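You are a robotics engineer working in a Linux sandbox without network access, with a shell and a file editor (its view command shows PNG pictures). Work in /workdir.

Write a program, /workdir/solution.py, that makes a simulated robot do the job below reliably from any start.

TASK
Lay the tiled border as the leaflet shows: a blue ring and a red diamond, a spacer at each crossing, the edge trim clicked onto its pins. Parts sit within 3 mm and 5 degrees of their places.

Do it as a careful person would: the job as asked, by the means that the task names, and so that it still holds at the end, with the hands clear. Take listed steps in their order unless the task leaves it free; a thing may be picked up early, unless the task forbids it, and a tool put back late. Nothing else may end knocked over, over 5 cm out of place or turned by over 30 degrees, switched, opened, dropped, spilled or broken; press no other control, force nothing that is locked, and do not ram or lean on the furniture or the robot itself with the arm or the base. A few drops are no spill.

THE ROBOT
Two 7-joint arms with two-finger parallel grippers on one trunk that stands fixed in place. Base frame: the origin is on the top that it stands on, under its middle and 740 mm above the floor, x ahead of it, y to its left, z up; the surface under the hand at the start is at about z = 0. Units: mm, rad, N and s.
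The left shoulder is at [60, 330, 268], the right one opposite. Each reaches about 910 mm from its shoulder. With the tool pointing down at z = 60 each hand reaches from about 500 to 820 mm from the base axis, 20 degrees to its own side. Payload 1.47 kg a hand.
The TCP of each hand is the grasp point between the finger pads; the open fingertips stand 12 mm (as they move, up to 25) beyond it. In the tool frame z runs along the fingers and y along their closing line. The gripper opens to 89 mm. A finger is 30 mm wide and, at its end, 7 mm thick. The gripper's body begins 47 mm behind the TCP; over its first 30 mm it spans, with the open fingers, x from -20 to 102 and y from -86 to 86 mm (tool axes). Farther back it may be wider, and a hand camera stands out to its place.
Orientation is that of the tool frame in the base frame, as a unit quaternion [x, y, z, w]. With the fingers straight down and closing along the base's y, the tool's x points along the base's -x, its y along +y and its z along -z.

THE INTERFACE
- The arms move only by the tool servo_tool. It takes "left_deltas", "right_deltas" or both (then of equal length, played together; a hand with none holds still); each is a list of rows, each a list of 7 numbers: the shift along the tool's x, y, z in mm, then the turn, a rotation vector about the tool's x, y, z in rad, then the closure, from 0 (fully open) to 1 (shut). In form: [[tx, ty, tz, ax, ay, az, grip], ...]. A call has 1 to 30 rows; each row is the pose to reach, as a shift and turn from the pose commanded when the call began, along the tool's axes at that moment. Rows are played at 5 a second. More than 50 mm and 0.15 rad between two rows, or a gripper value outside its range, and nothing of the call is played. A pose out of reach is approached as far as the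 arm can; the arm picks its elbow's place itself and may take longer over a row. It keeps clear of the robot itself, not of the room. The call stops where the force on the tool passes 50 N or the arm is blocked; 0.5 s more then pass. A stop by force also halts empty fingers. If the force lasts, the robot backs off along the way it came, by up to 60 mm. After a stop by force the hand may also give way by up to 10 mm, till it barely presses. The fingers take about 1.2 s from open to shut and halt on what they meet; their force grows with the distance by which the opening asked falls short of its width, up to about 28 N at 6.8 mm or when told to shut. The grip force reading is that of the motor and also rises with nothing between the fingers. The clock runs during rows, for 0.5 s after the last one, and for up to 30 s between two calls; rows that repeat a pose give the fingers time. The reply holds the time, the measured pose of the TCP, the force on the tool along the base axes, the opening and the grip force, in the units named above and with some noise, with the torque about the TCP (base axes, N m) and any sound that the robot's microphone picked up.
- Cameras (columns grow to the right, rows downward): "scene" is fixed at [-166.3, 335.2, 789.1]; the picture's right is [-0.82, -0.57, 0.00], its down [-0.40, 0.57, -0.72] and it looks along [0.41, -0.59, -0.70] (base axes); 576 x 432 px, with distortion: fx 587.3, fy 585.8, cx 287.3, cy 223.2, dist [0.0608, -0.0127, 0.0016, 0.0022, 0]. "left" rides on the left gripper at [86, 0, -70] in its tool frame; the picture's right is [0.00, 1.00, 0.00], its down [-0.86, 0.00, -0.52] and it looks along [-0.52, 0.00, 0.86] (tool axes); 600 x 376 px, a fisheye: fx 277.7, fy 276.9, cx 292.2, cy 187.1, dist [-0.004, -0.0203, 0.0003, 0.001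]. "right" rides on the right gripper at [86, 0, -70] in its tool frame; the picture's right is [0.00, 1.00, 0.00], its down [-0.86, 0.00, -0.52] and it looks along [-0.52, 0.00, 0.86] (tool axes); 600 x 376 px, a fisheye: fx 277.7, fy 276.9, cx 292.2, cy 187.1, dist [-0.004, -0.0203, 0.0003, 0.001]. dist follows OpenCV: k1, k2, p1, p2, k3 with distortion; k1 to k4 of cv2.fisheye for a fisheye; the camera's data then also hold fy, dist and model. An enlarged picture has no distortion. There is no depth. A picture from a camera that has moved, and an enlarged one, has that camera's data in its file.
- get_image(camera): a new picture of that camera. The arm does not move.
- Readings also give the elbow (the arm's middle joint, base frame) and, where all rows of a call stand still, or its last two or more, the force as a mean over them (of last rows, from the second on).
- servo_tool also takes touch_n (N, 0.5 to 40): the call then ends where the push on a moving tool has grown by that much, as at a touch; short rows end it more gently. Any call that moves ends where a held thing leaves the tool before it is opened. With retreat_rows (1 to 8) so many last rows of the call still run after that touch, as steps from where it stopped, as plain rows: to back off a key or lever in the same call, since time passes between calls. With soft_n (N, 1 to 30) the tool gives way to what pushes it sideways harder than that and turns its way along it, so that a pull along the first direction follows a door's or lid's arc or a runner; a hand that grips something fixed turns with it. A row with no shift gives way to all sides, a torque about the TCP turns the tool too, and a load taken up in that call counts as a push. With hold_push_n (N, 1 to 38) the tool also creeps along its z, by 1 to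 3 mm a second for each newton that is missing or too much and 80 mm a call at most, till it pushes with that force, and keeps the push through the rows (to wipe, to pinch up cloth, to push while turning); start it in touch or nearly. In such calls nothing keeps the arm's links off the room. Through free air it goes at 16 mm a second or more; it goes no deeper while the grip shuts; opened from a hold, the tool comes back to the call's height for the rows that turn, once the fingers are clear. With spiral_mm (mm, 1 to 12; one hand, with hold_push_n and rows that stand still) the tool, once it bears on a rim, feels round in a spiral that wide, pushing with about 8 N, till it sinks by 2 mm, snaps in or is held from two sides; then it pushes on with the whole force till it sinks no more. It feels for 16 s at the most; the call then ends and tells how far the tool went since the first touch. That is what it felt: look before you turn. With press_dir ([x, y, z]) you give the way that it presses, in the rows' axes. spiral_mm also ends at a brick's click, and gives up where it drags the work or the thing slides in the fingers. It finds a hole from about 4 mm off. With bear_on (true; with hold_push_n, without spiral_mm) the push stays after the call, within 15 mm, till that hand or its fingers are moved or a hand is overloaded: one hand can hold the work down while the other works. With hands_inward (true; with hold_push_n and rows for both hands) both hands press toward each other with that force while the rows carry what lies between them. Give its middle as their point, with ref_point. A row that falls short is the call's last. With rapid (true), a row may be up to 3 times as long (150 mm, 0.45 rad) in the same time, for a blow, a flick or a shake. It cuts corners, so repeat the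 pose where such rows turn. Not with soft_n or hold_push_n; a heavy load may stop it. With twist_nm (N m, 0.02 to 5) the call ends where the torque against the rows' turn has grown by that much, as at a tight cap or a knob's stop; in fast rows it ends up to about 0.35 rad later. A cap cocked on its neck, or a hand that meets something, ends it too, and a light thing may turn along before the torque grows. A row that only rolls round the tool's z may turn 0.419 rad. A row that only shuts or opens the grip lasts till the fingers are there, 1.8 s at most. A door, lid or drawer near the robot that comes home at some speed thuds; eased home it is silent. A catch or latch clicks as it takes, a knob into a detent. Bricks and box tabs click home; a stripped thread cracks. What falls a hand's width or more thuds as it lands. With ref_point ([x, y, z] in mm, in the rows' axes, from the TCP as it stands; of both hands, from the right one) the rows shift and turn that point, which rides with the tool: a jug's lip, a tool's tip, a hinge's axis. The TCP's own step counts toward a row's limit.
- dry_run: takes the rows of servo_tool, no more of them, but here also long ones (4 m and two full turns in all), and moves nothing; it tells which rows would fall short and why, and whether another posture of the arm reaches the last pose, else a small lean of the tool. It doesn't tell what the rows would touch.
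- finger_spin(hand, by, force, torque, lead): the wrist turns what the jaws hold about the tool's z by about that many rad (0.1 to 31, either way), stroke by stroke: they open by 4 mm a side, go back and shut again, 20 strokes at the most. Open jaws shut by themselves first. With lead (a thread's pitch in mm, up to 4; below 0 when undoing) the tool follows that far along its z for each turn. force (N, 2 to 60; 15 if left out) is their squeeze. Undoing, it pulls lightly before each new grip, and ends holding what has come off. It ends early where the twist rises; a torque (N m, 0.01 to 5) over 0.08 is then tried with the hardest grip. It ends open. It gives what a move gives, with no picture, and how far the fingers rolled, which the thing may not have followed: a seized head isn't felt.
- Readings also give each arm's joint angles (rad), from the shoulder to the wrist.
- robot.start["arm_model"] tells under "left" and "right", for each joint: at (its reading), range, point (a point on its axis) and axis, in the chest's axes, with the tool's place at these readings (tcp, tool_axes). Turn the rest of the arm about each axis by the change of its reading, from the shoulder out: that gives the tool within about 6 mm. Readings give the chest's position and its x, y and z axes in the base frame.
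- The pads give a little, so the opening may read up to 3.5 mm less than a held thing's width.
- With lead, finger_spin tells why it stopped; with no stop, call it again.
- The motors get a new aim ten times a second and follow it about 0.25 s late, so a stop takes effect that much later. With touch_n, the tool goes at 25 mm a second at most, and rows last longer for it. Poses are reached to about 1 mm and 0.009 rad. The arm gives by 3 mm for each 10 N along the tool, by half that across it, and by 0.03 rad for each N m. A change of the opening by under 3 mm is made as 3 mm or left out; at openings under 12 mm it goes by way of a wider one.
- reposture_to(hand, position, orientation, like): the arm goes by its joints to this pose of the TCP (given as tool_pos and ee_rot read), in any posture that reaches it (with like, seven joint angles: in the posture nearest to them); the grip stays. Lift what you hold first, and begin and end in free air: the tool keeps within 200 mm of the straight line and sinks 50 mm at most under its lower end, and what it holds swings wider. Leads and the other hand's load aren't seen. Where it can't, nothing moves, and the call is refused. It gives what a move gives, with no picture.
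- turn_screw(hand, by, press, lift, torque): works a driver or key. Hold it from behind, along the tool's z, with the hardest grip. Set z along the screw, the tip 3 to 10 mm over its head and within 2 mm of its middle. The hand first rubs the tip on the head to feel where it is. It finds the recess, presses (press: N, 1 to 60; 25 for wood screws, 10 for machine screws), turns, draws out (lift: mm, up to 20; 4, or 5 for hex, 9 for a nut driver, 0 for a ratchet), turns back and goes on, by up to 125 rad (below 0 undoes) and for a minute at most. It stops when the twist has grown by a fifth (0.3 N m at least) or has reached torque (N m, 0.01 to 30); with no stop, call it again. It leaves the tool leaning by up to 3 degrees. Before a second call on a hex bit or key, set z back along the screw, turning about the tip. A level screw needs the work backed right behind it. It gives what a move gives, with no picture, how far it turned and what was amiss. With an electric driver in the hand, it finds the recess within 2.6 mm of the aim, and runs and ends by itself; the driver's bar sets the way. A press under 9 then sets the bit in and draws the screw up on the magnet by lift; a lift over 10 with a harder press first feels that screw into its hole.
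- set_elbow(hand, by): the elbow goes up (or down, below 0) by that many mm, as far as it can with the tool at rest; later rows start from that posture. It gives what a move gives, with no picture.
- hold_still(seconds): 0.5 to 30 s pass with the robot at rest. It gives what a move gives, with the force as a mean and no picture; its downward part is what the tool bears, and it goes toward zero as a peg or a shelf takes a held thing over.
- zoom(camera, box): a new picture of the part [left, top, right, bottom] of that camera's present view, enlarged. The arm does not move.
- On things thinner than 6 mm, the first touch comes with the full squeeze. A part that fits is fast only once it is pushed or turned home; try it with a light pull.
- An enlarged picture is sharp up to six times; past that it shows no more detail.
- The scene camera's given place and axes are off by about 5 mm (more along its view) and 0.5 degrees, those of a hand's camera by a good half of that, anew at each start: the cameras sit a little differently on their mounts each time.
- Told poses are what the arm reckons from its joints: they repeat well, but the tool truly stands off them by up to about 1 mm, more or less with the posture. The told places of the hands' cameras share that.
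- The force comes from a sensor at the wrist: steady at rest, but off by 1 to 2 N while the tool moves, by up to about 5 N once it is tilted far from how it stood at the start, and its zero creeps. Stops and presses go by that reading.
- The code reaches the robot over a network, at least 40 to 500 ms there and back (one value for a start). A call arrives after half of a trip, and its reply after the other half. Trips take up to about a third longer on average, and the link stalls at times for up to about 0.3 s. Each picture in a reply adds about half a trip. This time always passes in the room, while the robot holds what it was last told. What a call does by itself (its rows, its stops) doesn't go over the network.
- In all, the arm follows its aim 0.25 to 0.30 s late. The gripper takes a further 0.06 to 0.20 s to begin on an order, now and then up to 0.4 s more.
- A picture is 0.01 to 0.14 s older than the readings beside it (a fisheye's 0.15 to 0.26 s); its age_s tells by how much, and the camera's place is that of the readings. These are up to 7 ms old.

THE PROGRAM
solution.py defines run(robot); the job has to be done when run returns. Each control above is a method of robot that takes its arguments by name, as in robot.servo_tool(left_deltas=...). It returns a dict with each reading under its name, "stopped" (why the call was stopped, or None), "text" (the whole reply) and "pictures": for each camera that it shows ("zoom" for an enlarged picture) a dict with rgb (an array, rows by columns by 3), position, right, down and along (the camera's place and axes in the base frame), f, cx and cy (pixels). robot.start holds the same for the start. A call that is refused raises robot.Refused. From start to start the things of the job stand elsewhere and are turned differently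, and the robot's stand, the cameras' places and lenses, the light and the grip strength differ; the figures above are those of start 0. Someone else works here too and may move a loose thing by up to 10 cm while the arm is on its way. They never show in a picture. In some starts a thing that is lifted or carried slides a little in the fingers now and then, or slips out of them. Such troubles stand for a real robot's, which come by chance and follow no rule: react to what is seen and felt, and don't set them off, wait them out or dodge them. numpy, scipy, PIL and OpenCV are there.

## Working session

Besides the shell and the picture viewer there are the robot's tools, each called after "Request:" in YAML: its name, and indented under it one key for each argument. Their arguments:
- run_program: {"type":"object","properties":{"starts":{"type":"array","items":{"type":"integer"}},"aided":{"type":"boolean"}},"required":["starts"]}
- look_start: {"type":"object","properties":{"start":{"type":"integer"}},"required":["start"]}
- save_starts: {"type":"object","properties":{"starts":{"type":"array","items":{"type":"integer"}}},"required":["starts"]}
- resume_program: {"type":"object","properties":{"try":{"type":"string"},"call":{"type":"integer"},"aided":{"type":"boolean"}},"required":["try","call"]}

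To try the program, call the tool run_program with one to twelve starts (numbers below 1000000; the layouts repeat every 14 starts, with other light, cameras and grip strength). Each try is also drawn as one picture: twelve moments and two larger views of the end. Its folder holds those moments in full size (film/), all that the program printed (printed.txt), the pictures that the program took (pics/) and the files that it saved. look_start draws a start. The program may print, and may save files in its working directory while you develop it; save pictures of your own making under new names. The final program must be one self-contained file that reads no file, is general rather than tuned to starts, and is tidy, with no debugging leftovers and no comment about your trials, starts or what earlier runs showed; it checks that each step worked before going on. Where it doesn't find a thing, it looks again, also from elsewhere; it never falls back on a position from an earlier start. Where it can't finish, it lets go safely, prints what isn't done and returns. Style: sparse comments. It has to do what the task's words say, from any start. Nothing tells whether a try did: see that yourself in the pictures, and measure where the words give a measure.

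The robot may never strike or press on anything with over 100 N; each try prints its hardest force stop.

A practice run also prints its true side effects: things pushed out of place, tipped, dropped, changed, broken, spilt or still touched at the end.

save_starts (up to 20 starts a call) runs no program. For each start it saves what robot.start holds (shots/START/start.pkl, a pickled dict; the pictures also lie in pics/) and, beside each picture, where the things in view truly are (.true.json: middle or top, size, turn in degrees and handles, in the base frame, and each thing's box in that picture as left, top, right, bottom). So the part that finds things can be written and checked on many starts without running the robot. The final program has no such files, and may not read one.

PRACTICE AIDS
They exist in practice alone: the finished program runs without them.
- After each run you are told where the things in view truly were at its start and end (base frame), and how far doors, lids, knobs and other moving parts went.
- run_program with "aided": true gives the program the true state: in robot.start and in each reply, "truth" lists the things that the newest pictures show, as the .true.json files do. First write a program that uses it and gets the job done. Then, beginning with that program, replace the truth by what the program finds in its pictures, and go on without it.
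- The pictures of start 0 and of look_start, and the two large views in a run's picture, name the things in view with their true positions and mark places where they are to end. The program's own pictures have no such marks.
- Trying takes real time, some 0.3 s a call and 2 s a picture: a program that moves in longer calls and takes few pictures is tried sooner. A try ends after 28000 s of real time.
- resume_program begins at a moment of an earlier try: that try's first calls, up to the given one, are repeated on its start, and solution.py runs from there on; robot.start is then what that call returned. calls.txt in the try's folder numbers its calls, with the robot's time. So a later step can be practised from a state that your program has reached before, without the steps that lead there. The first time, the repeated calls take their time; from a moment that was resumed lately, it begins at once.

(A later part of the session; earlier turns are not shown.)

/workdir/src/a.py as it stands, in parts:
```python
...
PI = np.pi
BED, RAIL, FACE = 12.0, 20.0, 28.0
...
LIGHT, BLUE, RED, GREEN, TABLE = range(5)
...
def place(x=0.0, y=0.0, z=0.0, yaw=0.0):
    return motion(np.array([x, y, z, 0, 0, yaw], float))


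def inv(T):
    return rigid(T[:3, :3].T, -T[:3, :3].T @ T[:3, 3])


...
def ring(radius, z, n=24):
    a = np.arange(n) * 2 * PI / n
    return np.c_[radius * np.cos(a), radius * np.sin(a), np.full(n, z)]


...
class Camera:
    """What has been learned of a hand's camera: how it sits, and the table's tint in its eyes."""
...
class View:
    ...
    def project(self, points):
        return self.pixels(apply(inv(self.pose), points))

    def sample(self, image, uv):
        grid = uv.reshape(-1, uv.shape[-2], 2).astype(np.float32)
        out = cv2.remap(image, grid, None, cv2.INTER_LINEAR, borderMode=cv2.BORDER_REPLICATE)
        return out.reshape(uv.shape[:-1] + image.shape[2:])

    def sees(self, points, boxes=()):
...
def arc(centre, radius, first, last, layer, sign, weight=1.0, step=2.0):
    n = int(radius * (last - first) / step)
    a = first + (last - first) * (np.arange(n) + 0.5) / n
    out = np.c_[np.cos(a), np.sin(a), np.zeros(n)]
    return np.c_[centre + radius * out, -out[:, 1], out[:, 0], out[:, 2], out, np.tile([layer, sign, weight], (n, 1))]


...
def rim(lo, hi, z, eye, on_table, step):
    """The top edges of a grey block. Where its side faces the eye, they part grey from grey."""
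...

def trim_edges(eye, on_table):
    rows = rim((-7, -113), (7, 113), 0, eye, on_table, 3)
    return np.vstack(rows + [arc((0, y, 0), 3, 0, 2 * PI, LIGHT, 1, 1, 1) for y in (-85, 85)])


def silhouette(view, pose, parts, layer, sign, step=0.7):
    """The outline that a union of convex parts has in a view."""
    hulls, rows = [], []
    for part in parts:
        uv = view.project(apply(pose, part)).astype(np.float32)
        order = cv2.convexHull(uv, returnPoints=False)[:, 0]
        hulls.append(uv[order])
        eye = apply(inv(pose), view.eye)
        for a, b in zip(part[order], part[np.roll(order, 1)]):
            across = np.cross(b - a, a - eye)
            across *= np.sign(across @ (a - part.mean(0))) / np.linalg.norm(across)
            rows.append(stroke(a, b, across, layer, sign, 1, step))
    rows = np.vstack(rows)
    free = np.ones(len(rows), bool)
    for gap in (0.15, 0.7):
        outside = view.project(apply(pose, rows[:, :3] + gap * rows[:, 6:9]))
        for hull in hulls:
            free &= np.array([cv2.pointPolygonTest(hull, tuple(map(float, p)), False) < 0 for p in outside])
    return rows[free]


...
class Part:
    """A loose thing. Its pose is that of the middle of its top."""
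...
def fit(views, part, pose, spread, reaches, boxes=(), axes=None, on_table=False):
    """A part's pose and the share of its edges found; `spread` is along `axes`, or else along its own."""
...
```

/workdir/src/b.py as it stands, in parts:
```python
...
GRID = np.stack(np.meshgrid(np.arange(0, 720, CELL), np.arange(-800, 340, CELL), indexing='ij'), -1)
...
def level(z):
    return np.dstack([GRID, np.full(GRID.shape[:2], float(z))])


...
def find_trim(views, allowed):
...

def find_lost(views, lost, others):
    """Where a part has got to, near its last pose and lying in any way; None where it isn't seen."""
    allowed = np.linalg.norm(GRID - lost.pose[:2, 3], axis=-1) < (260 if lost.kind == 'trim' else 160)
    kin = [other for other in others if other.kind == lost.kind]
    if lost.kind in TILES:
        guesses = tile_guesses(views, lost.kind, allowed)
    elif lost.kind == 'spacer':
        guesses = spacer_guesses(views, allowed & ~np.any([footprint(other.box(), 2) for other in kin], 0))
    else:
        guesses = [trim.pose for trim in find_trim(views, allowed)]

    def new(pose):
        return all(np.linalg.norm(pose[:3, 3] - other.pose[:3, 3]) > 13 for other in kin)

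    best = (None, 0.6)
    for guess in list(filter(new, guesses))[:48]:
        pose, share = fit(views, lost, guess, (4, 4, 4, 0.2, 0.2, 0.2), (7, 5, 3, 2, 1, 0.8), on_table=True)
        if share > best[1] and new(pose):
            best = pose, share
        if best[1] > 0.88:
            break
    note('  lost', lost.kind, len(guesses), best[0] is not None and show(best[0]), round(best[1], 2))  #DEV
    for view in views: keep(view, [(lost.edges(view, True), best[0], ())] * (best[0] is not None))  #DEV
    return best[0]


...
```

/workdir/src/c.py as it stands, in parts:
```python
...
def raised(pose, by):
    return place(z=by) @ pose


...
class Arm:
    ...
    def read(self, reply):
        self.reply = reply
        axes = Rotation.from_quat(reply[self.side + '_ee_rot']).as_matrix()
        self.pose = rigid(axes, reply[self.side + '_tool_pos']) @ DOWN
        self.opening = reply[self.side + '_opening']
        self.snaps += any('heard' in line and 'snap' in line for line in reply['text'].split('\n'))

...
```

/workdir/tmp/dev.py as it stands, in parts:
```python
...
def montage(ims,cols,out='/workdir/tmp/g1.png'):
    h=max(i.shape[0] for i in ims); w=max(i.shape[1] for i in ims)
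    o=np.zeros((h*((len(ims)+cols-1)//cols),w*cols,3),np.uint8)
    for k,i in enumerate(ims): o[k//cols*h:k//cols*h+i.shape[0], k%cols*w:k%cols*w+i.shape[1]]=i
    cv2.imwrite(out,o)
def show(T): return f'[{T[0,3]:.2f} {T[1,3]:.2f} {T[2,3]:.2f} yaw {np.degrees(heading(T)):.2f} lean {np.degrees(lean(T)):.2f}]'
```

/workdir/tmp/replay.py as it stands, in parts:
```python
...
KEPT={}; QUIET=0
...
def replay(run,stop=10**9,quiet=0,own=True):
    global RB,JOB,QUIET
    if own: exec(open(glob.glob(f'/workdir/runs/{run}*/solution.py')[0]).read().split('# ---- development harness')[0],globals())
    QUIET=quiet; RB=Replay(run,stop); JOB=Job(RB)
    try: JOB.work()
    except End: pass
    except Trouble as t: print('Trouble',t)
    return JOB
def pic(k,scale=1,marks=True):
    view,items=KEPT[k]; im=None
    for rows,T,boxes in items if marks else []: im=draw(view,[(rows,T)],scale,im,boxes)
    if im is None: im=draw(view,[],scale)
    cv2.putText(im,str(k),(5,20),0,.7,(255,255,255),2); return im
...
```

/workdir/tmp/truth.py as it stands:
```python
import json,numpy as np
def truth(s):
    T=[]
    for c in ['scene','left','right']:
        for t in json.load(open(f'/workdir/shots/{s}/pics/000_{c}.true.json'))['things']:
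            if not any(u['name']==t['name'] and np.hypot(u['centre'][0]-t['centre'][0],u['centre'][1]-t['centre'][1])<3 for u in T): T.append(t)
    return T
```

```bash
cd /workdir && sed -n 340,660p src/d.py; cat src/z.py src/y.py build.sh tmp/state.py
```

```text
            self.room.bare &= ~footprint((plan.goal, plan.part.lo, plan.part.hi), 10)
            self.unsure = True
            raise Trouble('something lay on the spot')
        self.release(plan, plan.goal)
        arm.go(raised(arm.aim, 60))

    def in_hand(self, plan, extent, resting=None):
        """Where the held part is; `resting` is the height of its top where it bears on something."""
        arm, part = plan.arm, plan.part
        self.check_hold(plan)
        part.pose = arm.shift @ arm.pose @ inv(plan.grip)
        view = self.study(arm, part, extent)
        hand = view.shift @ arm.pose
        pad, roll = hand @ place(z=3 - fingertip(part.width)), 0.15 if part.kind == 'spacer' else 0.01
        slides = sorted(itertools.product((0, 5, -5, 10, -10), (0, -3), (0, 0.15, -0.15, 0.3, -0.3)),
                        key=lambda s: abs(s[0]) + abs(s[1]) + 30 * abs(s[2]))
        guesses = [pad @ motion(np.array([x, 0, z, 0, pitch, 0])) @ inv(pad) @ hand @ inv(plan.grip) for x, z, pitch in slides]
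        view.camera.margin = 1.0 if part.kind == 'spacer' else -0.3
        pose, share = best_fit([view], part, guesses, (3, 0.7, 0.8, 0.005, 0.06, roll), (3, 2, 1, 0.5, 0.5),
                               axes=hand, enough=0.75)
        if resting is not None and lean(pose) < 0.025 and abs(pose[2, 3] - resting) < 2:
            pose, share = fit([view], part, at_height(pose, resting), (3, 0.7, 0.08, 0.005, 0.06, roll),
                              (1.5, 1, 0.5, 0.5), axes=hand)
        view.camera.margin = 1.2
        note('  held', show(inv(self.room.board) @ pose), f'{share:.2f} slid', show(inv(hand) @ pose @ plan.grip))  #DEV
        keep(view, [(part.edges(view), pose, ())])  #DEV
        if share < 0.55 or lean(pose) > 0.22:
            raise Trouble('a part has shifted in the fingers')
        part.pose, plan.grip = pose, inv(pose) @ hand
        return pose

    def correction(self, pose, goal):
        """The motion that takes a part over its goal at its present height."""
        if lean(pose) < 0.025:
            pose = levelled(pose, pose[2, 3])
        return at_height(goal, pose[2, 3]) @ inv(pose)

    def on_board(self, x, y):
        return self.room.board @ place(x, y) @ inv(self.room.board)

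    def proper(self, slot):
        """The pose in which a laid part belongs."""
        if isinstance(slot, tuple):
            return self.slot_pose(slot)
        pose = self.room.board @ (place(-59, 0, FACE) if slot == 'trim' else place(0, CROSSINGS[slot], FACE + 16.5))
        if slot != 'trim' and slot in self.room.laid:
            pose = pose @ place(yaw=round(heading(inv(pose) @ self.room.laid[slot].pose) / (PI / 2)) * PI / 2)
        return pose

    # ------------------------------------------------------------ tiles

    def slot_pose(self, slot):
        """Each motif's corner points to its crossing; a front tile lines up with the one behind it."""
        room, (row, column) = self.room, slot
        x, y = ROWS[row], COLUMNS[column]
        if row and (0, column) in room.laid:
            y = np.clip((inv(room.board) @ room.laid[0, column].pose)[1, 3], max(y - 0.4, -79.9), min(y + 0.4, 79.9))
        return room.board @ place(x, y, FACE, np.arctan2(1 if column % 2 == 0 else -1, -np.sign(x)) - PI / 4)

    def open_slots(self):
        """(slot, colour, pose) of the tiles whose turn it is: blue on the left, red on the right."""
        for slots in ORDER:
            if slots := [slot for slot in slots if slot not in self.room.laid]:
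                return [(slot, 'blue' if slot[1] > 1 else 'red', self.slot_pose(slot)) for slot in slots]
        return []

    def lay_tile(self):
        plan = self.fetch([(slot, kind, self.on_board(-9.5 * (slot in SLID_IN), 0) @ goal, 0.5 * (slot[1] in (1, 2)))
                           for slot, kind, goal in self.open_slots()])
        if plan is None:
            return
        arm, (row, column) = plan.arm, plan.slot
        off_rails = self.on_board(-0.9 * (row == 0), 0.9 * ((column == 0) - (column == 3)))
        for _ in range(3):
            pose = self.in_hand(plan, (90, 85))
            arm.go_exactly(self.correction(pose, off_rails @ plan.goal) @ arm.aim)
            drop = pose[2, 3] - FACE
            went = arm.lower(drop + 3, 3.5, 3)
            note('  down', round(went, 1), 'of', round(drop, 1))  #DEV
            if went > drop - 3.5:
                break
            arm.go_exactly(raised(arm.aim, went + 2))
        else:
            self.disturbed = True
            raise Trouble('a tile does not go down')
        pose = self.in_hand(plan, (90, 85), FACE)
        arm.hop_to(levelled(plan.goal, 0) @ inv(levelled(pose, 0)) @ arm.pose, 0.25, 0.3)
        self.release(plan, plan.goal)
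        self.crooked.add(plan.slot)
        self.true_up(plan.slot, arm)

    def close(self, slot, shift, turn):
        miss = inv(self.slot_pose(slot)) @ self.room.laid[slot].pose
        return np.linalg.norm(miss[:2, 3]) < shift and abs(heading(miss)) < turn

    def straight(self, slot, tries):
        """Whether a tile lies well enough to leave room for the spacers."""
        slits = min(self.crossing(k)[1].min() for k in range(3) if slot[1] - k in (0, 1))
        note('    slits', slot, round(slits, 2))  #DEV
        return (self.close(slot, 0.25 + 0.07 * tries, 0.006 + 0.0015 * tries)
                or self.close(slot, 1.2, 0.025) and slits > (2.9, 2.65)[slot[0]] - 0.05 * tries)

    def true_up(self, slot, arm=None):
        """Checks a laid tile and slides it to its place with the fingertips on its face."""
        tile, lag, last = self.room.laid[slot], 0.55, None
        arm = arm or self.go_to_one([(0, place(*tile.pose[:2, 3], 98, k * PI / 2)) for k in range(4)], 22, 46)
        for tries in range(9):
            arm.go(at_height(arm.aim, max(arm.aim[2, 3], 75)), place(*tile.pose[:2, 3], 98, heading(arm.aim)), rest=2)
            view, goal = self.study(arm, tile, (90, 85)), self.slot_pose(slot)
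            spacers = [part.box(1) for part in self.room.laid.values() if part.kind == 'spacer']
            pose, share = best_fit([view], tile, [tile.pose, goal if last is None else last],
                                   (2, 2, 0.1, 0.002, 0.002, 0.03), (4, 2.5, 1.5, 0.7, 0.5), spacers)
            keep(view, [(TILES[tile.kind], pose, ())])  #DEV
            if share < 0.6:
                self.lose(tile, 'a tile does not lie flat in its place')
            tile.pose = levelled(pose, FACE)
            miss, turn = goal[:2, 3] - pose[:2, 3], wrap(heading(goal) - heading(pose))
            note('  tile', slot, 'off', -miss, round(-np.degrees(turn), 2), f'{share:.2f}')  #DEV
            if self.straight(slot, tries) or (spacers or tries > 6) and tries > 1 and self.close(slot, 2, 0.05):
                return self.crooked.remove(slot)
            if last is not None and apart(last, pose) < 0.15:
                lag += 0.3
            arm.ask(22)
            arm.go_exactly(at_height(arm.aim, 70), place(*pose[:2, 3], FACE + fingertip(22) + 3, heading(arm.aim)))
            arm.lower(6, 2.5, 1.5)
            turn = (turn + 0.008 * np.sign(turn)) * (abs(turn) > 0.005)
            length = np.linalg.norm(miss)
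            miss *= (length > 0.2) * (1 + (lag + 0.04 * length) / max(length, 0.2))
            pressed, aim = raised(arm.aim, -1.1), place(*miss, -1.7) @ swivelled(arm.aim, turn)
            arm.move(pressed, pressed, aim, aim, aim, raised(aim, 6), step=3, rest=0)
            last, tile.pose = tile.pose, goal
        raise Trouble('a tile could not be set straight')

    # ------------------------------------------------------------ spacers

    def crossing(self, k):
        """The middle of the free cross between four tiles, and the widths of its two slits."""
        room = self.room
        frame = room.board @ place(0, CROSSINGS[k])
        lo, hi = np.full(2, -9.0), np.full(2, 9.0)
        for slot in itertools.product((0, 1), (k, k + 1)):
            pose = inv(frame) @ (room.laid[slot].pose if slot in room.laid else self.slot_pose(slot))
            pose = place(*pose[:2, 3], 0, wrap(heading(pose), PI / 2))
            side = np.sign(pose[:2, 3])
            near = apply(pose, np.c_[-side * np.array([[25, 25], [25, 15], [15, 25]]), np.zeros(3)])
            for axis in (0, 1):
                edge = near[[0, axis + 1], axis]
                if side[axis] > 0:
                    hi[axis] = min(hi[axis], *edge)
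                else:
                    lo[axis] = max(lo[axis], *edge)
        return frame @ place(*(lo + hi) / 2, FACE + 16.5), hi - lo

    def set_spacer(self):
        room = self.room
        plan = self.fetch([(k, 'spacer', self.crossing(k)[0] @ place(yaw=turn * PI / 2), 0.0)
                           for k in range(3) if k not in room.laid for turn in range(4)])
        if plan is None:
            return
        arm, foot = plan.arm, place(z=-25.5)
        for tries, offset in enumerate(((0, 0), (0, 0), (0, 0), (0, 0.4), (0, -0.4), (0.4, 0), (-0.4, 0))):
            pose = self.in_hand(plan, (48, 48))
            middle, slits = self.crossing(plan.slot)
            plan.goal = place(*middle[:3, 3], heading(plan.goal))
            move = self.correction(pose @ foot, place(*offset) @ plan.goal @ foot)
            goal = move @ arm.pose
            arm.go_exactly(move @ arm.aim)
            arm.hop_to(goal, 0.3)
            drop = (move @ pose)[2, 3] + arm.aim[2, 3] - goal[2, 3] - plan.goal[2, 3]
            went = arm.lower(drop + 3.5, 3, 1.3)
            if went < drop - 3 and tries:
                went += arm.lower(drop + 3.5 - went, 8, 1.3)
            note('  down', round(went, 1), 'of', round(drop, 1), 'slits', slits)  #DEV
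            if went > drop - 2:
                break
            arm.go_exactly(raised(arm.aim, went + 12 - drop))
        else:
            self.disturbed = True
            raise Trouble('a spacer does not go in')
        self.release(plan, plan.goal)
        arm.go(raised(arm.aim, 45), rest=2)
        view = self.study(arm, plan.part, (48, 48))
        tiles = [part.box() for part in room.laid.values() if part.kind in TILES]
        pose, share = fit([view], plan.part, plan.goal, (0.5, 0.5, 2, 0.03, 0.03, 0.03), (2, 1, 0.6), tiles)
        note('  spacer', show(inv(room.board) @ pose), f'{share:.2f}')  #DEV
        keep(view, [(plan.part.edges(view), pose, tiles)])  #DEV
        if share < 0.5 or pose[2, 3] > plan.goal[2, 3] + 2.5:
            self.lose(plan.part, 'a spacer does not sit in its crossing')

    # ------------------------------------------------------------ trim

    def lay_trim(self):
        seat, low = self.proper('trim'), DEPTHS['trim'] + 0.9
        plan = self.fetch([('trim', 'trim', raised(seat, low), 0.0)])
        if plan is None:
            return
        arm = plan.arm
        for _ in range(4):
            pose = self.in_hand(plan, (50, 125))
            over = self.correction(pose, seat) @ arm.aim
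            down = pose[2, 3] - 16 - 24
            arm.go_exactly(self.on_board(-2.5, 0) @ over)
            went = arm.lower(down, 4, 3)
            if went > down - 1.5:
                arm.go(raised(over, -down), step=3)
                rest = (arm.shift @ arm.aim)[2, 3] - fingertip(14) - FACE - 0.9
                went = arm.lower(rest, 4, 1.5)
                note('  down', round(went, 1), 'of', round(rest, 1))  #DEV
                if went > min(rest - 1, 4):
                    break
            arm.go_exactly(over)
        else:
            raise Trouble('the trim does not find its pins')
        self.release(plan, seat)
        arm.go(raised(arm.aim, 50), rest=2)
        view = self.study(arm, plan.part, (50, 125))
        pose, share = best_fit([view], plan.part, [raised(seat, z) for z in (1.5, 5, 9)],
                               (0.7, 0.7, 1, 0.01, 0.005, 0.005), (2, 1, 0.6))
        miss = inv(seat) @ pose
        note('  trim', show(miss), f'{share:.2f}')  #DEV
        keep(view, [(plan.part.edges(view), pose, ())])  #DEV
        if share < 0.45 or np.linalg.norm(miss[:2, 3]) > 2.5 or miss[2, 3] > 7:
            plan.part.pose = pose
            self.lose(plan.part, 'the trim does not sit on its pins')

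    def press_trim(self):
        seat = self.proper('trim')
        spots = [(abs(y) / 20, seat @ place(0, y, fingertip(0) + 36, yaw))
                 for y in (0, 20, -20, 40, -40, 60, -60) for yaw in (PI / 2, -PI / 2)]
        arm = self.go_to_one(spots, 0, 44)
        arm.grip(0)
        arm.go_exactly(inv(arm.shift) @ raised(arm.aim, -30))
        arm.lower(9, 3, 1.5)
        snaps = arm.snaps
        for force in (18, 28, 38, None):
            if force:
                arm.play([arm.aim] * 8, hold_push_n=force, soft_n=3)
            else:
                arm.play([raised(arm.aim, -z) for z in (1.3, 2.6, 2.6, 2.6)])
            note('  press', force, show(arm.pose), arm.reply[arm.side + '_ft_force'], brief(arm.reply))  #DEV
            if arm.snaps > snaps:
                break
        self.clicked = any(arm.snaps for arm in self.arms)
        arm.move(raised(arm.aim, 60), step=10)
        if not self.clicked:
            raise Trouble('the trim does not click')

    # ------------------------------------------------------------ the whole

    def let_go(self):
        """Sets down what is still held, on a free spot if it can, and lifts the open hands clear."""
        plan = self.carrying
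        if plan:
            arm, part = plan.arm, plan.part
            arm.play([arm.aim] * 3)
            part.pose = arm.pose @ inv(plan.grip)
            if arm.opening > part.width - 4:
                self.failed[plan.key] += 0.7
                aside = self.room.side_plan(arm, part, plan.grip, lambda _: True)
                way = aside and self.way_with(aside, arm.aim)
                if way and arm.move(way[0], step=12) and arm.move(*way[1:]):
                    arm.move(raised(aside.goal @ aside.grip, 30))
                if arm.opening > part.width - 4:
                    arm.lower(70, 3.5, 3)
                part.pose = arm.pose @ inv(plan.grip)
            self.carrying, self.lost = None, part
        for arm in self.arms:
            if not arm.parked and arm.aim[2, 3] < 110:
                if arm.closure == 1:
                    arm.grip(min(arm.opening + 8, 89))
                arm.move(at_height(arm.aim, 120), step=15)

    def next_step(self):
        room = self.room
        if room is None:
            return self.explore
        self.crooked &= set(room.laid)
        steps = [(self.lost, self.look_for_lost), (self.unsure, self.search),
                 (any(not part.on_table for part in room.loose), lambda: self.fetch([])),
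                 (self.disturbed, self.inspect), (self.crooked, lambda: self.true_up(min(self.crooked))),
                 (self.open_slots(), self.lay_tile), (any(k not in room.laid for k in range(3)), self.set_spacer),
                 ('trim' not in room.laid, self.lay_trim), (not self.clicked, self.press_trim),
                 (not self.inspected, self.inspect)]
        return next((step for due, step in steps if due), None)

    def undone(self):
        laid = self.room.laid if self.room else {}
        tiles = sum(isinstance(slot, tuple) and slot not in self.crooked for slot in laid)
        spacers = sum(k in laid for k in range(3))
        return [text for text, due in ((f'{8 - tiles} tiles', tiles < 8), (f'{3 - spacers} spacers', spacers < 3),
                                       ('the trim', not self.clicked), ('the last check', not self.inspected)) if due]

    def work(self):
        """Takes step after step till all is done, or till too many in a row bring no progress."""
        best = idle = 0
        while (step := self.next_step()) and idle < 22:
            try:
                step()
            except (Trouble, self.robot.Refused) as trouble:
                note('TROUBLE', trouble)  #DEV
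                print('Trouble:', trouble)
                self.let_go()
            done = len(self.room.laid) if self.room else 0
            best, idle = max(best, done), 0 if done > best else idle + 1

    def finish(self):
        self.let_go()
        for arm in self.arms:
            arm.ask(89)
        self.use(None)


def run(robot):
    job = Job(robot)
    try:
        job.work()
    finally:
        with contextlib.suppress(Trouble, robot.Refused):
            job.finish()
        print('Not done: ' + ', '.join(job.undone()) if job.undone() else 'The border is laid.')


# ---- development harness
import pickle, time, traceback, os
np.set_printoptions(precision=2, suppress=True, linewidth=200)
_LOG, _REC, _KEEP = [None], [], []
def note(*a):
    t = _REC[-1][2].get('time_s', 0) if _REC and isinstance(_REC[-1][2], dict) else 0
    print(f'{len(_REC):3d}', *a, file=_LOG[0], flush=True)
def show(T): return f'[{T[0,3]:.2f} {T[1,3]:.2f} {T[2,3]:.2f} y{np.degrees(heading(T)):.2f} l{np.degrees(lean(T)):.1f}]'
def brief(r):
    return ' | '.join(l for l in r['text'].split('\n') if not l.startswith(('left_', 'right_', 'chest', 'time')) and 'joints allow' not in l)[:260]
def keep(view, items): pass
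class _Recorder:
    def __init__(s, robot): s.robot, s.start, s.Refused = robot, robot.start, robot.Refused; s.t = {}
    def __getattr__(s, name):
        def call(**kw):
            t0 = time.time()
            try: r = getattr(s.robot, name)(**kw)
            except s.Refused as e:
                _REC.append((name, kw, str(e))); note('REFUSED', name, e); raise
            a = s.t.setdefault(name, [0, 0]); a[0] += 1; a[1] += time.time() - t0
            q = dict(r); q['pictures'] = {k: dict(p, rgb=cv2.imencode('.png', p['rgb'])[1]) for k, p in r.get('pictures', {}).items()}
            _REC.append((name, kw, q))
            if 'heard' in r.get('text', ''): note('  HEARD', brief(r))
            return r
        return call
_run = run
def run(robot):
    _LOG[0] = open('log.txt', 'w'); r = _Recorder(robot); t0 = time.time()
    try: _run(r)
    except Exception: traceback.print_exc(); traceback.print_exc(file=_LOG[0])
    note('END sim', [x[2].get('time_s') for x in _REC if isinstance(x[2], dict) and 'time_s' in x[2]][-1:], 'real', round(time.time() - t0), 'cpu', round(time.process_time()), {k: (v[0], round(v[1])) for k, v in r.t.items()})
    pickle.dump((robot.start, _REC), open('rec.pkl', 'wb'))


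# ---- restoring a state for experiments
def restore(robot):
    import zlib, base64
    st = pickle.loads(zlib.decompress(base64.b64decode(_STATE)))
    robot.start = st['start']
    job = Job(robot)
    job.room = Room(st['board'], st['heights'], st['bare'])
    job.room.loose = [Part(*p) for p in st['loose']]
    job.room.laid = {k: Part(*p) for k, p in st['laid'].items()}
    for arm in job.arms:
        a = st['arms'][arm.side]
        arm.camera.__dict__.update(a['cam'])
        arm.closure, arm.shift, arm.parked, arm.aim = a['closure'], a['shift'], a['parked'], a['aim']
    if st['carrying']:
        side, part, grip, goal, slot = st['carrying']
        job.carrying = Plan([a for a in job.arms if a.side == side][0], Part(*part), grip, goal, slot)
    return job
def _run(robot):
    experiment(restore(robot))
#!/bin/bash
cd /workdir
if [ "$1" = final ]; then cat src/[abcd].py | grep -v '#DEV' > solution.py
elif [ "$1" = exp ]; then cat src/[abcd].py src/z.py src/state.py src/y.py src/x.py > solution.py
else cat src/[abcd].py src/z.py > solution.py; fi
python3 -m py_compile solution.py && wc -l solution.py
# usage: state.py RUN K : dumps the job's state after K calls, for resume experiments (build.sh exp)
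import sys
args=sys.argv[1:]; sys.argv=sys.argv[:1]
exec(open('/workdir/tmp/replay.py').read())
import zlib,base64
job=replay(args[0],int(args[1]),10**9)
room=job.room
heights=np.zeros(GRID.shape[:2],np.float32)
for z,d in zip(STOREYS,room.distance): heights[d==0]=z+1
P=lambda p:(p.kind,p.pose)
c=job.carrying
st=dict(board=room.board,heights=heights,bare=room.bare,loose=[P(p) for p in room.loose],laid={k:P(p) for k,p in room.laid.items()},
  arms={a.side:dict(cam=dict(a.camera.__dict__),closure=a.closure,shift=a.shift,parked=a.parked,aim=a.aim) for a in job.arms},
  carrying=c and (c.arm.side,P(c.part),c.grip,c.goal,c.slot))
st['start']={k:v for k,v in RB.start.items() if k!='pictures'}
st['start']['pictures']={s:{k:v for k,v in p.items() if k!='rgb'} for s,p in RB.start['pictures'].items()}
for n,kw,r in RB.rec[:RB.k]:
    if isinstance(r,dict) and 'left_tool_pos' in r: st['start'].update({k:v for k,v in r.items() if k!='pictures'})
open('/workdir/src/state.py','w').write('_STATE = %r\n'%base64.b64encode(zlib.compress(pickle.dumps(st))))
print('laid',list(room.laid),'carrying',c and (c.arm.side,c.part.kind,c.slot))
```

```bash
cd /workdir; cat tmp/replay.py; cat tmp/calls.py; nproc; free -g
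```

```text
# usage: replay.py RUN [out picture numbers...]; replays recorded replies through the present src
exec(open('/workdir/tmp/dev.py').read())
import os
def note(*a): print(f'{RB.k:3d}',*a) if RB.k>=QUIET else None
def show(T): return f'[{T[0,3]:.2f} {T[1,3]:.2f} {T[2,3]:.2f} y{np.degrees(heading(T)):.2f} l{np.degrees(lean(T)):.1f}]'
def brief(r): return ' | '.join(l for l in r['text'].split('\n') if not l.startswith(('left_', 'right_', 'chest', 'time')) and 'joints allow' not in l)[:260]
KEPT={}; QUIET=0
def keep(view,items): KEPT.setdefault(RB.k,(view,[]))[1].extend(items)
class End(BaseException): pass
class Replay:
    class Refused(Exception): pass
    def __init__(s,run,stop=10**9):
        s.start,s.rec=pickle.load(open(glob.glob(f'/workdir/runs/{run}*/rec.pkl')[0],'rb')); s.k=0; s.stop=stop
    def __getattr__(s,name):
        def call(**kw):
            if s.k>=min(len(s.rec),s.stop) or s.rec[s.k][0]!=name: print('replay ends at',s.k,name); raise End()
            r=s.rec[s.k][2]; s.k+=1
            if isinstance(r,str): raise s.Refused(r)
            r=dict(r); r['pictures']={k:dict(p,rgb=cv2.imdecode(p['rgb'],1)) for k,p in r['pictures'].items()}
            return r
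        return call
def replay(run,stop=10**9,quiet=0,own=True):
    global RB,JOB,QUIET
    if own: exec(open(glob.glob(f'/workdir/runs/{run}*/solution.py')[0]).read().split('# ---- development harness')[0],globals())
    QUIET=quiet; RB=Replay(run,stop); JOB=Job(RB)
    try: JOB.work()
    except End: pass
    except Trouble as t: print('Trouble',t)
    return JOB
def pic(k,scale=1,marks=True):
    view,items=KEPT[k]; im=None
    for rows,T,boxes in items if marks else []: im=draw(view,[(rows,T)],scale,im,boxes)
    if im is None: im=draw(view,[],scale)
    cv2.putText(im,str(k),(5,20),0,.7,(255,255,255),2); return im
def raw(run,ks,cols=3):
    rec=Replay(run).rec; ims=[]
    for k in ks:
        im=np.clip(cv2.imdecode(list(rec[k-1][2]['pictures'].values())[0]['rgb'],1)[:,:,::-1]*1.2,0,255).astype(np.uint8).copy(); cv2.putText(im,str(k),(5,20),0,.7,(255,255,255),2); ims.append(im)
    montage(ims,cols)
if __name__=='__main__' and len(sys.argv)>1:
    ks=[int(a) for a in sys.argv[2:]]
    replay(sys.argv[1],max(ks) if ks else 10**9,min(ks) if ks else 0)
    if ks: montage([pic(k) for k in ks if k in KEPT],3)
import sys,pickle,glob,numpy as np
from scipy.spatial.transform import Rotation as R
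np.set_printoptions(precision=2,suppress=True,linewidth=200)
run=sys.argv[1]; start,rec=pickle.load(open(glob.glob(f'/workdir/runs/{run}*/rec.pkl')[0],'rb'))
for a in sys.argv[2:]:
    lo,hi=map(int,a.split('-'))
    for k in range(lo,hi+1):
        n,kw,r=rec[k-1]
        if n!='servo_tool': print(k,n); continue
        s='left' if 'left_deltas' in kw else 'right'; rows=np.array(kw[s+'_deltas'])
        M=R.from_quat(r[s+'_ee_rot']).as_matrix(); yaw=np.degrees(np.arctan2(-M[1,0],-M[0,0]))
        d=M@rows[-1,:3]
        print(k,s[0],len(rows),'d',d,'dyaw %.2f'%-np.degrees(rows[-1,5]),'->',np.array(r[s+'_tool_pos']),'yaw %.2f'%yaw,'F',r[s+'_ft_force'],'o',r[s+'_opening'],'t',r['time_s'],{k:v for k,v in kw.items() if 'deltas' not in k},'S' if r['stopped'] else '')
    print()
2
               total        used        free      shared  buff/cache   available
Mem:               3           0           3           0           0           3
Swap:              0           0           0
```

```bash
cd /workdir && sed -n '/^32[0-9]/,/^34[0-9]/p' runs/016_start29/log.txt | head -40; for r in 30 31 32; do echo == $r; grep -E "trim|press|inspect|END|HEARD" runs/016_start$r/log.txt | cut -c1-260; done; cat tmp/dev.py
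```

```text
321    study [-0.69 -1.06  0.11] 0.83/76 1.00/113 0.83/53 1.00/108 0.92/50 0.63/30 1.00/93
321   spacer [0.21 53.66 43.32 y-0.19 l0.7] 0.94
322 plan right trim [195.46 -228.05 16.00 y-0.32 l0.0] pick [195.73 -178.05 35.64 y-90.32 l0.0] -> trim [247.23 -229.94 34.40 y0.44 l0.0]
324   spot trim [196.65 -226.98 16.00 y0.19 l0.0] 0.94 moved 1.6
327   grip 14.0 27.8
330    study [ 0.03 -1.21 -0.49] 1.00/63 0.00/0 1.00/59 1.00/45 1.00/68 0.00/0 0.99/95 0.00/0 1.00/30
330   held [-58.58 -1.78 46.88 y0.40 l0.5] 0.95 slid [0.63 -0.32 -0.92 y0.28 l0.2]
334   down 5.1 of 6.1
337    study [-0.46 -0.95 -0.32] 0.98/89 0.00/0 0.96/70 1.00/53 1.00/77 1.00/10 0.94/97 1.00/6 1.00/52
337   trim [-0.12 -0.03 11.61 y0.18 l0.5] 0.69
337 TROUBLE the trim does not sit on its pins
344   elbow right [-111.1 -327.9] [-44.9, -264.0, 538.8]
== 30
289 plan right trim [166.29 -214.86 16.00 y3.20 l0.0] pick [163.50 -164.94 35.64 y-86.80 l0.0] -> trim [246.22 -230.75 34.40 y-0.02 l0.0]
291   spot trim [165.73 -216.67 16.00 y3.21 l0.0] 0.98 moved 1.9
304   trim [-0.22 -0.76 0.20 y0.05 l0.4] 0.83
310   press 18 [246.80 -231.00 53.40 y-89.68 l0.2] [-2.5, -1.1, 18.7] 
311   HEARD heard: snap
311   press 28 [246.50 -231.20 52.30 y-89.68 l0.1] [-2.8, -0.2, 27.6] heard: snap
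317   inspect (0, 0) [-0.34 -0.07 -0.00 y0.00 l0.0] 0.81
317   inspect (0, 3) [0.12 0.05 -0.00 y0.21 l0.0] 0.91
317   inspect (0, 1) [-0.01 0.07 -0.00 y0.00 l0.0] 0.90
317   inspect (0, 2) [0.05 -0.04 -0.00 y0.07 l0.0] 0.90
317   inspect (1, 0) [0.17 -0.31 -0.00 y0.08 l0.0] 0.93
317   inspect (1, 3) [-0.20 -0.08 -0.00 y-0.21 l0.0] 1.00
317   inspect (1, 1) [-0.12 0.13 -0.00 y0.09 l0.0] 1.00
317   inspect (1, 2) [0.15 0.06 -0.00 y-0.24 l0.0] 1.00
317   inspect 0 [0.04 -0.66 0.29 y-0.60 l0.4] 0.96
317   inspect 1 [-0.22 -0.60 0.38 y-0.07 l0.7] 0.88
317   inspect 2 [0.86 0.24 0.44 y-0.03 l1.2] 0.97
317   inspect trim [-0.73 -0.11 -0.25 y0.07 l1.2] 0.95
319 END sim [601.8] real 759 cpu 16 {'servo_tool': (229, 636), 'get_image': (9, 12), 'zoom': (59, 72), 'dry_run': (18, 17), 'set_elbow': (4, 6)}
== 31
312 plan left trim [168.94 -176.60 16.00 y3.88 l0.0] pick [167.25 -151.66 35.64 y93.88 l0.0] -> trim [246.45 -229.20 34.40 y-0.02 l0.0]
314   spot trim [169.15 -177.26 16.00 y3.66 l0.0] 0.93 moved 0.7
327   trim [-0.50 0.70 1.23 y-0.08 l0.1] 1.00
333   press 18 [247.30 -232.40 54.10 y90.32 l0.6] [-2.1, 3.5, 18.6] 
334   HEARD heard: snap
334   press 28 [246.90 -231.60 53.20 y90.32 l0.5] [-0.8, 1.5, 27.1] heard: snap
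342   inspect (0, 0) [-0.04 -0.17 0.00 y-0.01 l0.0] 0.83
342   inspect (0, 3) [-0.04 -0.59 0.00 y0.03 l0.0] 0.90
342   inspect (0, 2) [0.11 0.01 0.00 y0.09 l0.0] 0.90
342   inspect (0, 1) [0.05 0.01 0.00 y0.37 l0.0] 0.90
342   inspect (1, 3) [-0.45 0.30 0.00 y-0.42 l0.0] 1.00
342   inspect (1, 0) [0.09 0.74 0.00 y-0.48 l0.0] 1.00
342   inspect (1, 2) [0.18 -0.07 0.00 y-0.16 l0.0] 1.00
342   inspect (1, 1) [0.16 0.06 0.00 y-0.13 l0.0] 1.00
342   inspect 0 [0.01 -0.73 0.30 y0.13 l0.3] 0.97
342   inspect 1 [-0.11 -0.57 0.31 y0.01 l0.6] 0.84
342   inspect 2 [-0.55 0.00 0.49 y0.07 l0.3] 0.96
342   inspect trim [-0.81 0.31 0.06 y-0.09 l0.0] 0.95
344 END sim [550.5] real 723 cpu 17 {'servo_tool': (246, 593), 'get_image': (9, 11), 'zoom': (62, 69), 'dry_run': (24, 29), 'set_elbow': (3, 4)}
== 32
288 plan right trim [177.82 -248.36 16.00 y9.54 l0.0] pick [166.54 -181.30 35.64 y-80.46 l0.0] -> trim [295.16 -279.54 34.40 y0.01 l0.0]
290   spot trim [177.10 -248.62 16.00 y9.85 l0.0] 0.99 moved 0.8
303   trim [-0.57 -0.27 0.17 y-0.25 l0.4] 0.93
309   HEARD heard: snap
309   press 18 [295.80 -280.20 52.40 y-89.68 l0.2] [-3.9, -0.6, 20.5] heard: snap
315   inspect (0, 3) [-0.16 -0.58 0.00 y-0.10 l0.0] 0.90
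315   inspect (0, 0) [-0.11 -0.22 0.00 y-0.01 l0.0] 0.82
315   inspect (0, 2) [-1.05 -0.20 0.00 y-0.17 l0.0] 0.89
315   inspect (0, 1) [-0.04 -0.07 0.00 y0.21 l0.0] 0.90
315   inspect (1, 3) [0.06 0.18 0.00 y0.32 l0.0] 1.00
315   inspect (1, 0) [0.36 -0.07 0.00 y-0.11 l0.0] 0.99
315   inspect (1, 2) [0.84 -0.61 0.00 y-0.41 l0.0] 1.00
315   inspect (1, 1) [0.04 -0.22 0.00 y-0.19 l0.0] 1.00
315   inspect 0 [0.79 -0.68 0.25 y0.21 l0.4] 0.99
315   inspect 1 [0.58 -0.49 0.25 y-0.06 l0.5] 0.92
315   inspect 2 [0.87 -0.60 0.38 y0.12 l1.9] 0.98
315   inspect trim [-0.68 0.32 0.01 y-0.10 l0.3] 0.91
317 END sim [603.5] real 751 cpu 17 {'servo_tool': (227, 619), 'get_image': (9, 13), 'zoom': (62, 81), 'dry_run': (18, 18), 'set_elbow': (1, 2)}
import sys,pickle,glob,json
for _n in 'abcd':
    try: exec(compile(open(f'/workdir/src/{_n}.py').read(),f'/workdir/src/{_n}.py','exec'))
    except FileNotFoundError: pass
np.set_printoptions(precision=2,suppress=True,linewidth=170)
sys.path.insert(0,'/workdir/tmp')
from truth import truth
def oldtool(q):
    return rigid(Rotation.from_rotvec([0,0,q[3]]).as_matrix()@Rotation.from_rotvec([q[4],q[5],0]).as_matrix()@np.diag([-1.,1,-1]),q[:3])
def oldview(p,mount=None):
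    if isinstance(p,str): p=pickle.load(open(p,'rb'))
    if 'q' in p: tool=oldtool(p['q'])
    else:
        u,_,v=np.linalg.svd(np.c_[p['right'],p['down'],p['along']]); tool=rigid(u@v,p['position'])@inv(rigid(CAMERA_AXES,CAMERA_AT))
    return View(p,tool@np.diag([-1.,1,-1,1]),p.get('opening',88.9),Camera() if mount is None else mount)
def draw(view,items,k=1.5,im=None,boxes=()):
    if im is None: im=cv2.resize(np.clip(view.rgb[:,:,::-1]*1.2,0,255).astype(np.uint8),None,fx=k,fy=k,interpolation=cv2.INTER_CUBIC)
    for rows,T in items:
        rows=rows(T) if callable(rows) else rows
        P=apply(T,rows[:,:3]); ok=view.sees(P,boxes)
        for u,o in zip(view.project(P),ok):
            if abs(u).max()<5000: cv2.circle(im,tuple((((u+.5)*k-.5)*16).astype(int).tolist()),20,(0,255,255) if o else (255,0,255),-1,cv2.LINE_AA,4)
    return im
def drawhand(view,im,k=1.5):
    for T,lo,hi in hand_boxes(view.shift@view.hand,view.opening,0):
        P=apply(T,np.vstack([np.linspace(a,b,30) for a,b in itertools.combinations(corners(lo,hi),2) if (a!=b).sum()==1]))
        for u in view.project(P):
            if abs(u).max()<5000: cv2.circle(im,tuple((((u+.5)*k-.5)).astype(int).tolist()),1,(255,255,0),-1)
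    return im
def montage(ims,cols,out='/workdir/tmp/g1.png'):
    h=max(i.shape[0] for i in ims); w=max(i.shape[1] for i in ims)
    o=np.zeros((h*((len(ims)+cols-1)//cols),w*cols,3),np.uint8)
    for k,i in enumerate(ims): o[k//cols*h:k//cols*h+i.shape[0], k%cols*w:k%cols*w+i.shape[1]]=i
    cv2.imwrite(out,o)
def show(T): return f'[{T[0,3]:.2f} {T[1,3]:.2f} {T[2,3]:.2f} yaw {np.degrees(heading(T)):.2f} lean {np.degrees(lean(T)):.2f}]'
```

```bash
cd /workdir && cat > tmp/t1.py <<'E'
import sys
sys.argv=sys.argv[:1]
exec(open('/workdir/tmp/replay.py').read())
ims=[]
for run,k in (('016_start29',337),('016_start30',304),('016_start31',327),('016_start32',303)):
    KEPT.clear(); job=replay(run,k,10**9)
    ims.append(pic(k,1.2))
    v=KEPT[k][0]
    pickle.dump((dict(v.lens,rgb=v.rgb),v.hand,v.opening,v.camera.__dict__,v.shift,job.room.board),open(f'/workdir/tmp/trim_{run}.pkl','wb'))
montage(ims,2)
E
python3 tmp/t1.py
```

```text
Trouble: the right arm was stopped on its way
Trouble: a part slipped from the fingers
Trouble: the trim does not sit on its pins
replay ends at 337 servo_tool
Trouble: the grip missed
replay ends at 304 dry_run
Trouble: the right arm was stopped on its way
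replay ends at 327 dry_run
replay ends at 303 dry_run
```

View /workdir/tmp/g1.png

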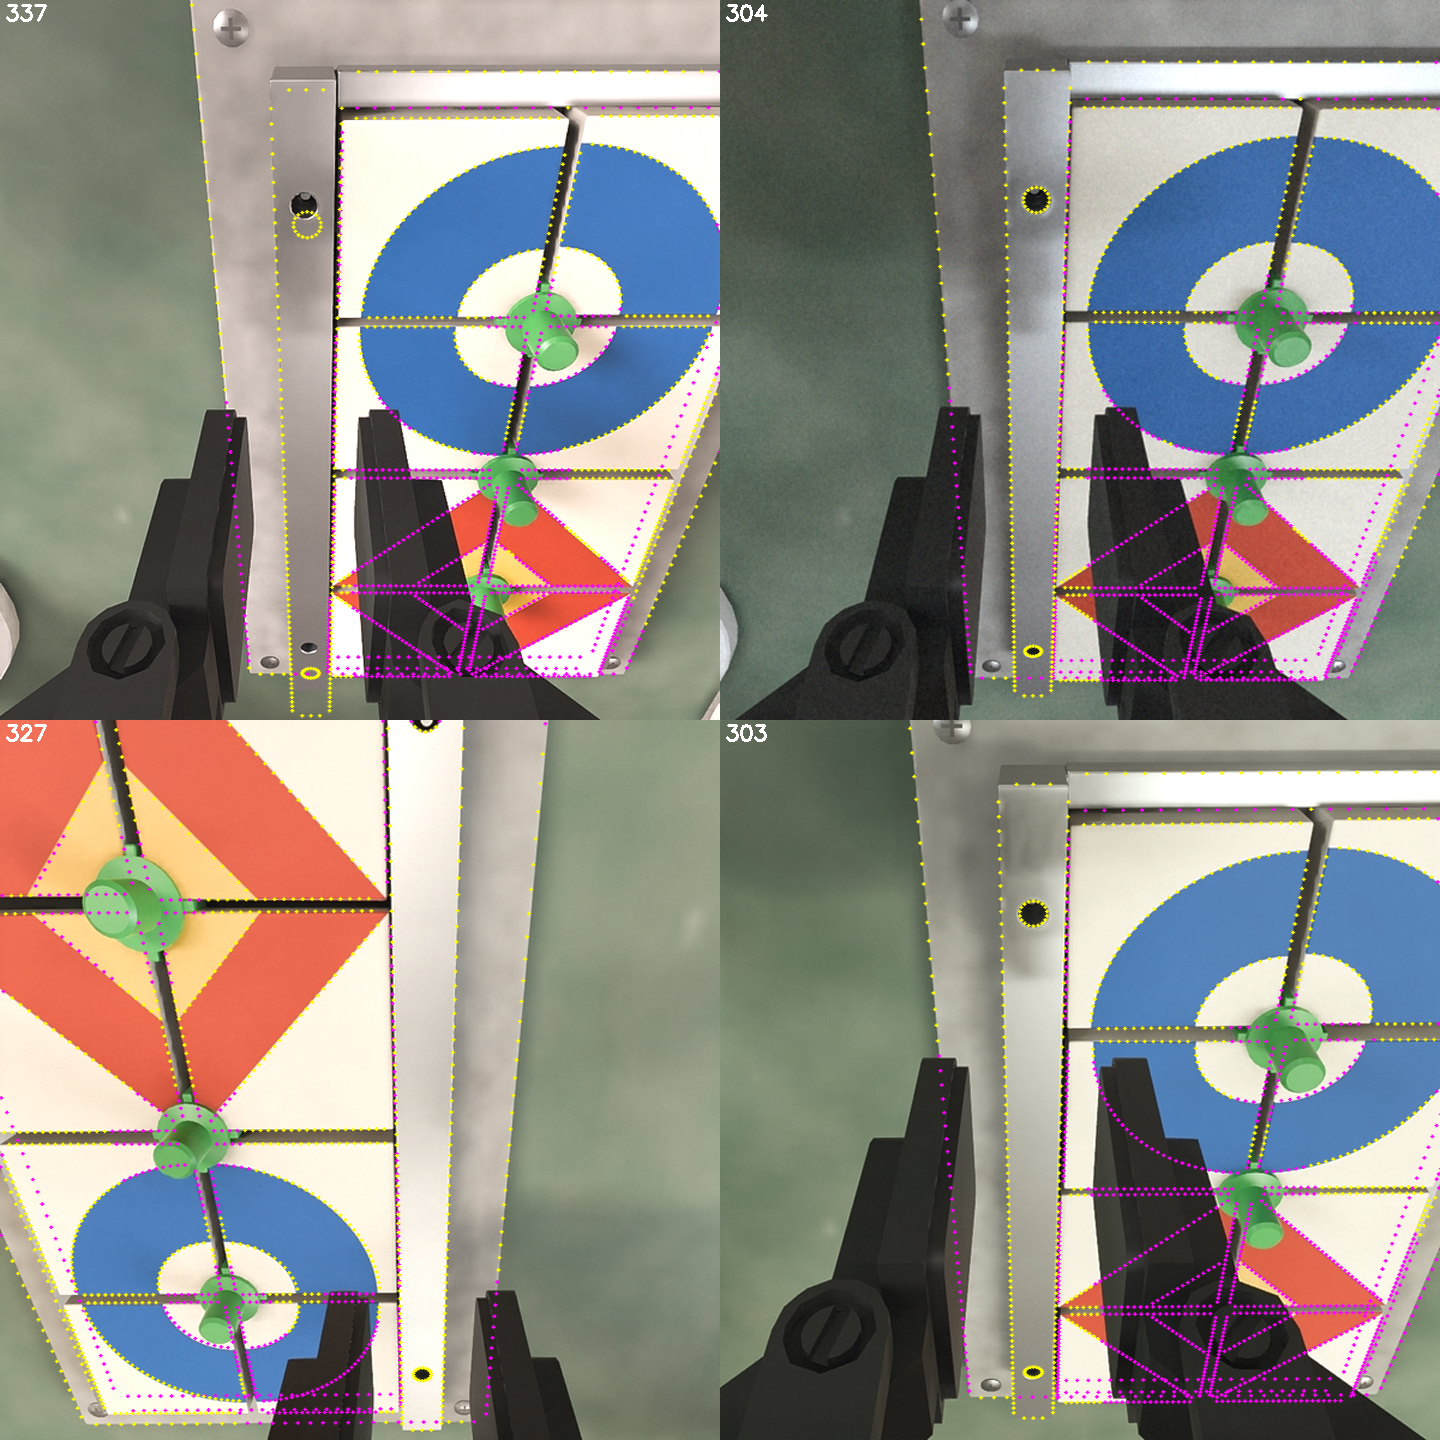

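```bash
cd /workdir && python3 - <<'E'
import re
a=open('src/a.py').read()
old=a[a.index('def trim_edges'):a.index('def silhouette')]
new='''def trim_edges(eye, on_table):
    sides, ends = (rim((-7, -113), (7, 113), 0, eye, on_table, step)[k:k + 2] for k, step in ((0, 7), (2, 1.5)))
    return np.vstack(sides + ends + [arc((0, y, 0), 3, 0, 2 * PI, LIGHT, 1, 1, 0.7) for y in (-85, 85)])


'''
open('src/a.py','w').write(a.replace(old,new))
b=open('src/b.py').read()
new='''def trim_guesses(views, allowed):
    """Poses from pairs of dark spots that lie as far apart as the trim's holes."""
    guesses = []
    for view, z in itertools.product(views, range(16, 64, 3)):
        points = level(z)[allowed]
        points = points[view.sees(points)][:30000]
        if not len(points):
            continue
        light = view.sample(view.layers[LIGHT], view.project(points[:, None] + np.vstack([(0, 0, 0), ring(5, 0, 8)])))
        dark, holes = np.log((light[:, 1:].min(1) + 10) / (light[:, 0] + 10)), []
        while dark.max() > 0.2 and len(holes) < 8:
            holes.append((dark.max(), points[dark.argmax()]))
            dark[np.linalg.norm(points - holes[-1][1], axis=1) < 8] = 0
        guesses += [(min(s, t), place(*(a + b) / 2, np.arctan2(a[0] - b[0], b[1] - a[1])))
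                    for (s, a), (t, b) in itertools.combinations(holes, 2) if abs(np.linalg.norm(a - b) - 170) < 2.5]
    return [pose for _, pose in sorted(guesses, key=lambda g: -g[0])]


def find_lost('''
b=b.replace('def find_lost(',new)
b=b.replace("guesses = [trim.pose for trim in find_trim(views, allowed)]","guesses = trim_guesses(views, allowed) + [trim.pose for trim in find_trim(views, allowed)]")
b=b.replace("(7, 5, 3, 2, 1, 0.8), on_table=True)","(7, 5, 3, 2, 1, 0.8),\n                          on_table=guess[2, 3] < 17)")
open('src/b.py','w').write(b)
E
cat > tmp/t2.py <<'E'
exec(open('/workdir/tmp/dev.py').read())
def note(*a): print(*a)
def keep(*a): pass
for run in ('29','30','31','32'):
    p,hand,op,cam,shift,board=pickle.load(open(f'/workdir/tmp/trim_016_start{run}.pkl','rb'))
    c=Camera(); c.__dict__.update(cam); v=View(p,hand,op,c); v.shift=shift
    seat=board@place(-59,0,FACE); part=Part('trim',seat)
    for z in (1.5,5,9):
        pose,share=fit([v],part,raised(seat,z),(0.7, 0.7, 1, 0.01, 0.005, 0.005), (2, 1, 0.6))
        print(run,z,show(inv(seat)@pose),round(share,2))
    pose,share=fit([v],part,raised(seat,1),(1, 1, 2, 0.01, 0.005, 0.005), (4,2.5, 1.5, 0.8))
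    print(run,'wide',show(inv(seat)@pose),round(share,2))
    g=trim_guesses([v],np.linalg.norm(GRID - seat[:2, 3], axis=-1) < 190)
    print(len(g),[show(inv(seat)@x) for x in g[:3]])
E
python3 tmp/t2.py
```

```text
Traceback (most recent call last):
  File "/workdir/tmp/t2.py", line 5, in <module>
    p,hand,op,cam,shift,board=pickle.load(open(f'/workdir/tmp/trim_016_start{run}.pkl','rb'))
                                          ~~~~^^^^^^^^^^^^^^^^^^^^^^^^^^^^^^^^^^^^^^^^^^^^^^
FileNotFoundError: [Errno 2] No such file or directory: '/workdir/tmp/trim_016_start29.pkl'
```

```bash
cd /workdir && ls tmp/*.pkl | head -20; grep -n "def run\b\|^def run(" runs/016_start29/solution.py
```

```text
tmp/cal10.pkl
tmp/meas.pkl
tmp/trim_<function run at 0x7f159ebdcc20>.pkl
tmp/trim_<function run at 0x7f159ec40680>.pkl
tmp/trim_<function run at 0x7f159ec40720>.pkl
tmp/trim_<function run at 0x7f159ec43a60>.pkl
1580:def run(robot):
1616:def run(robot):
```

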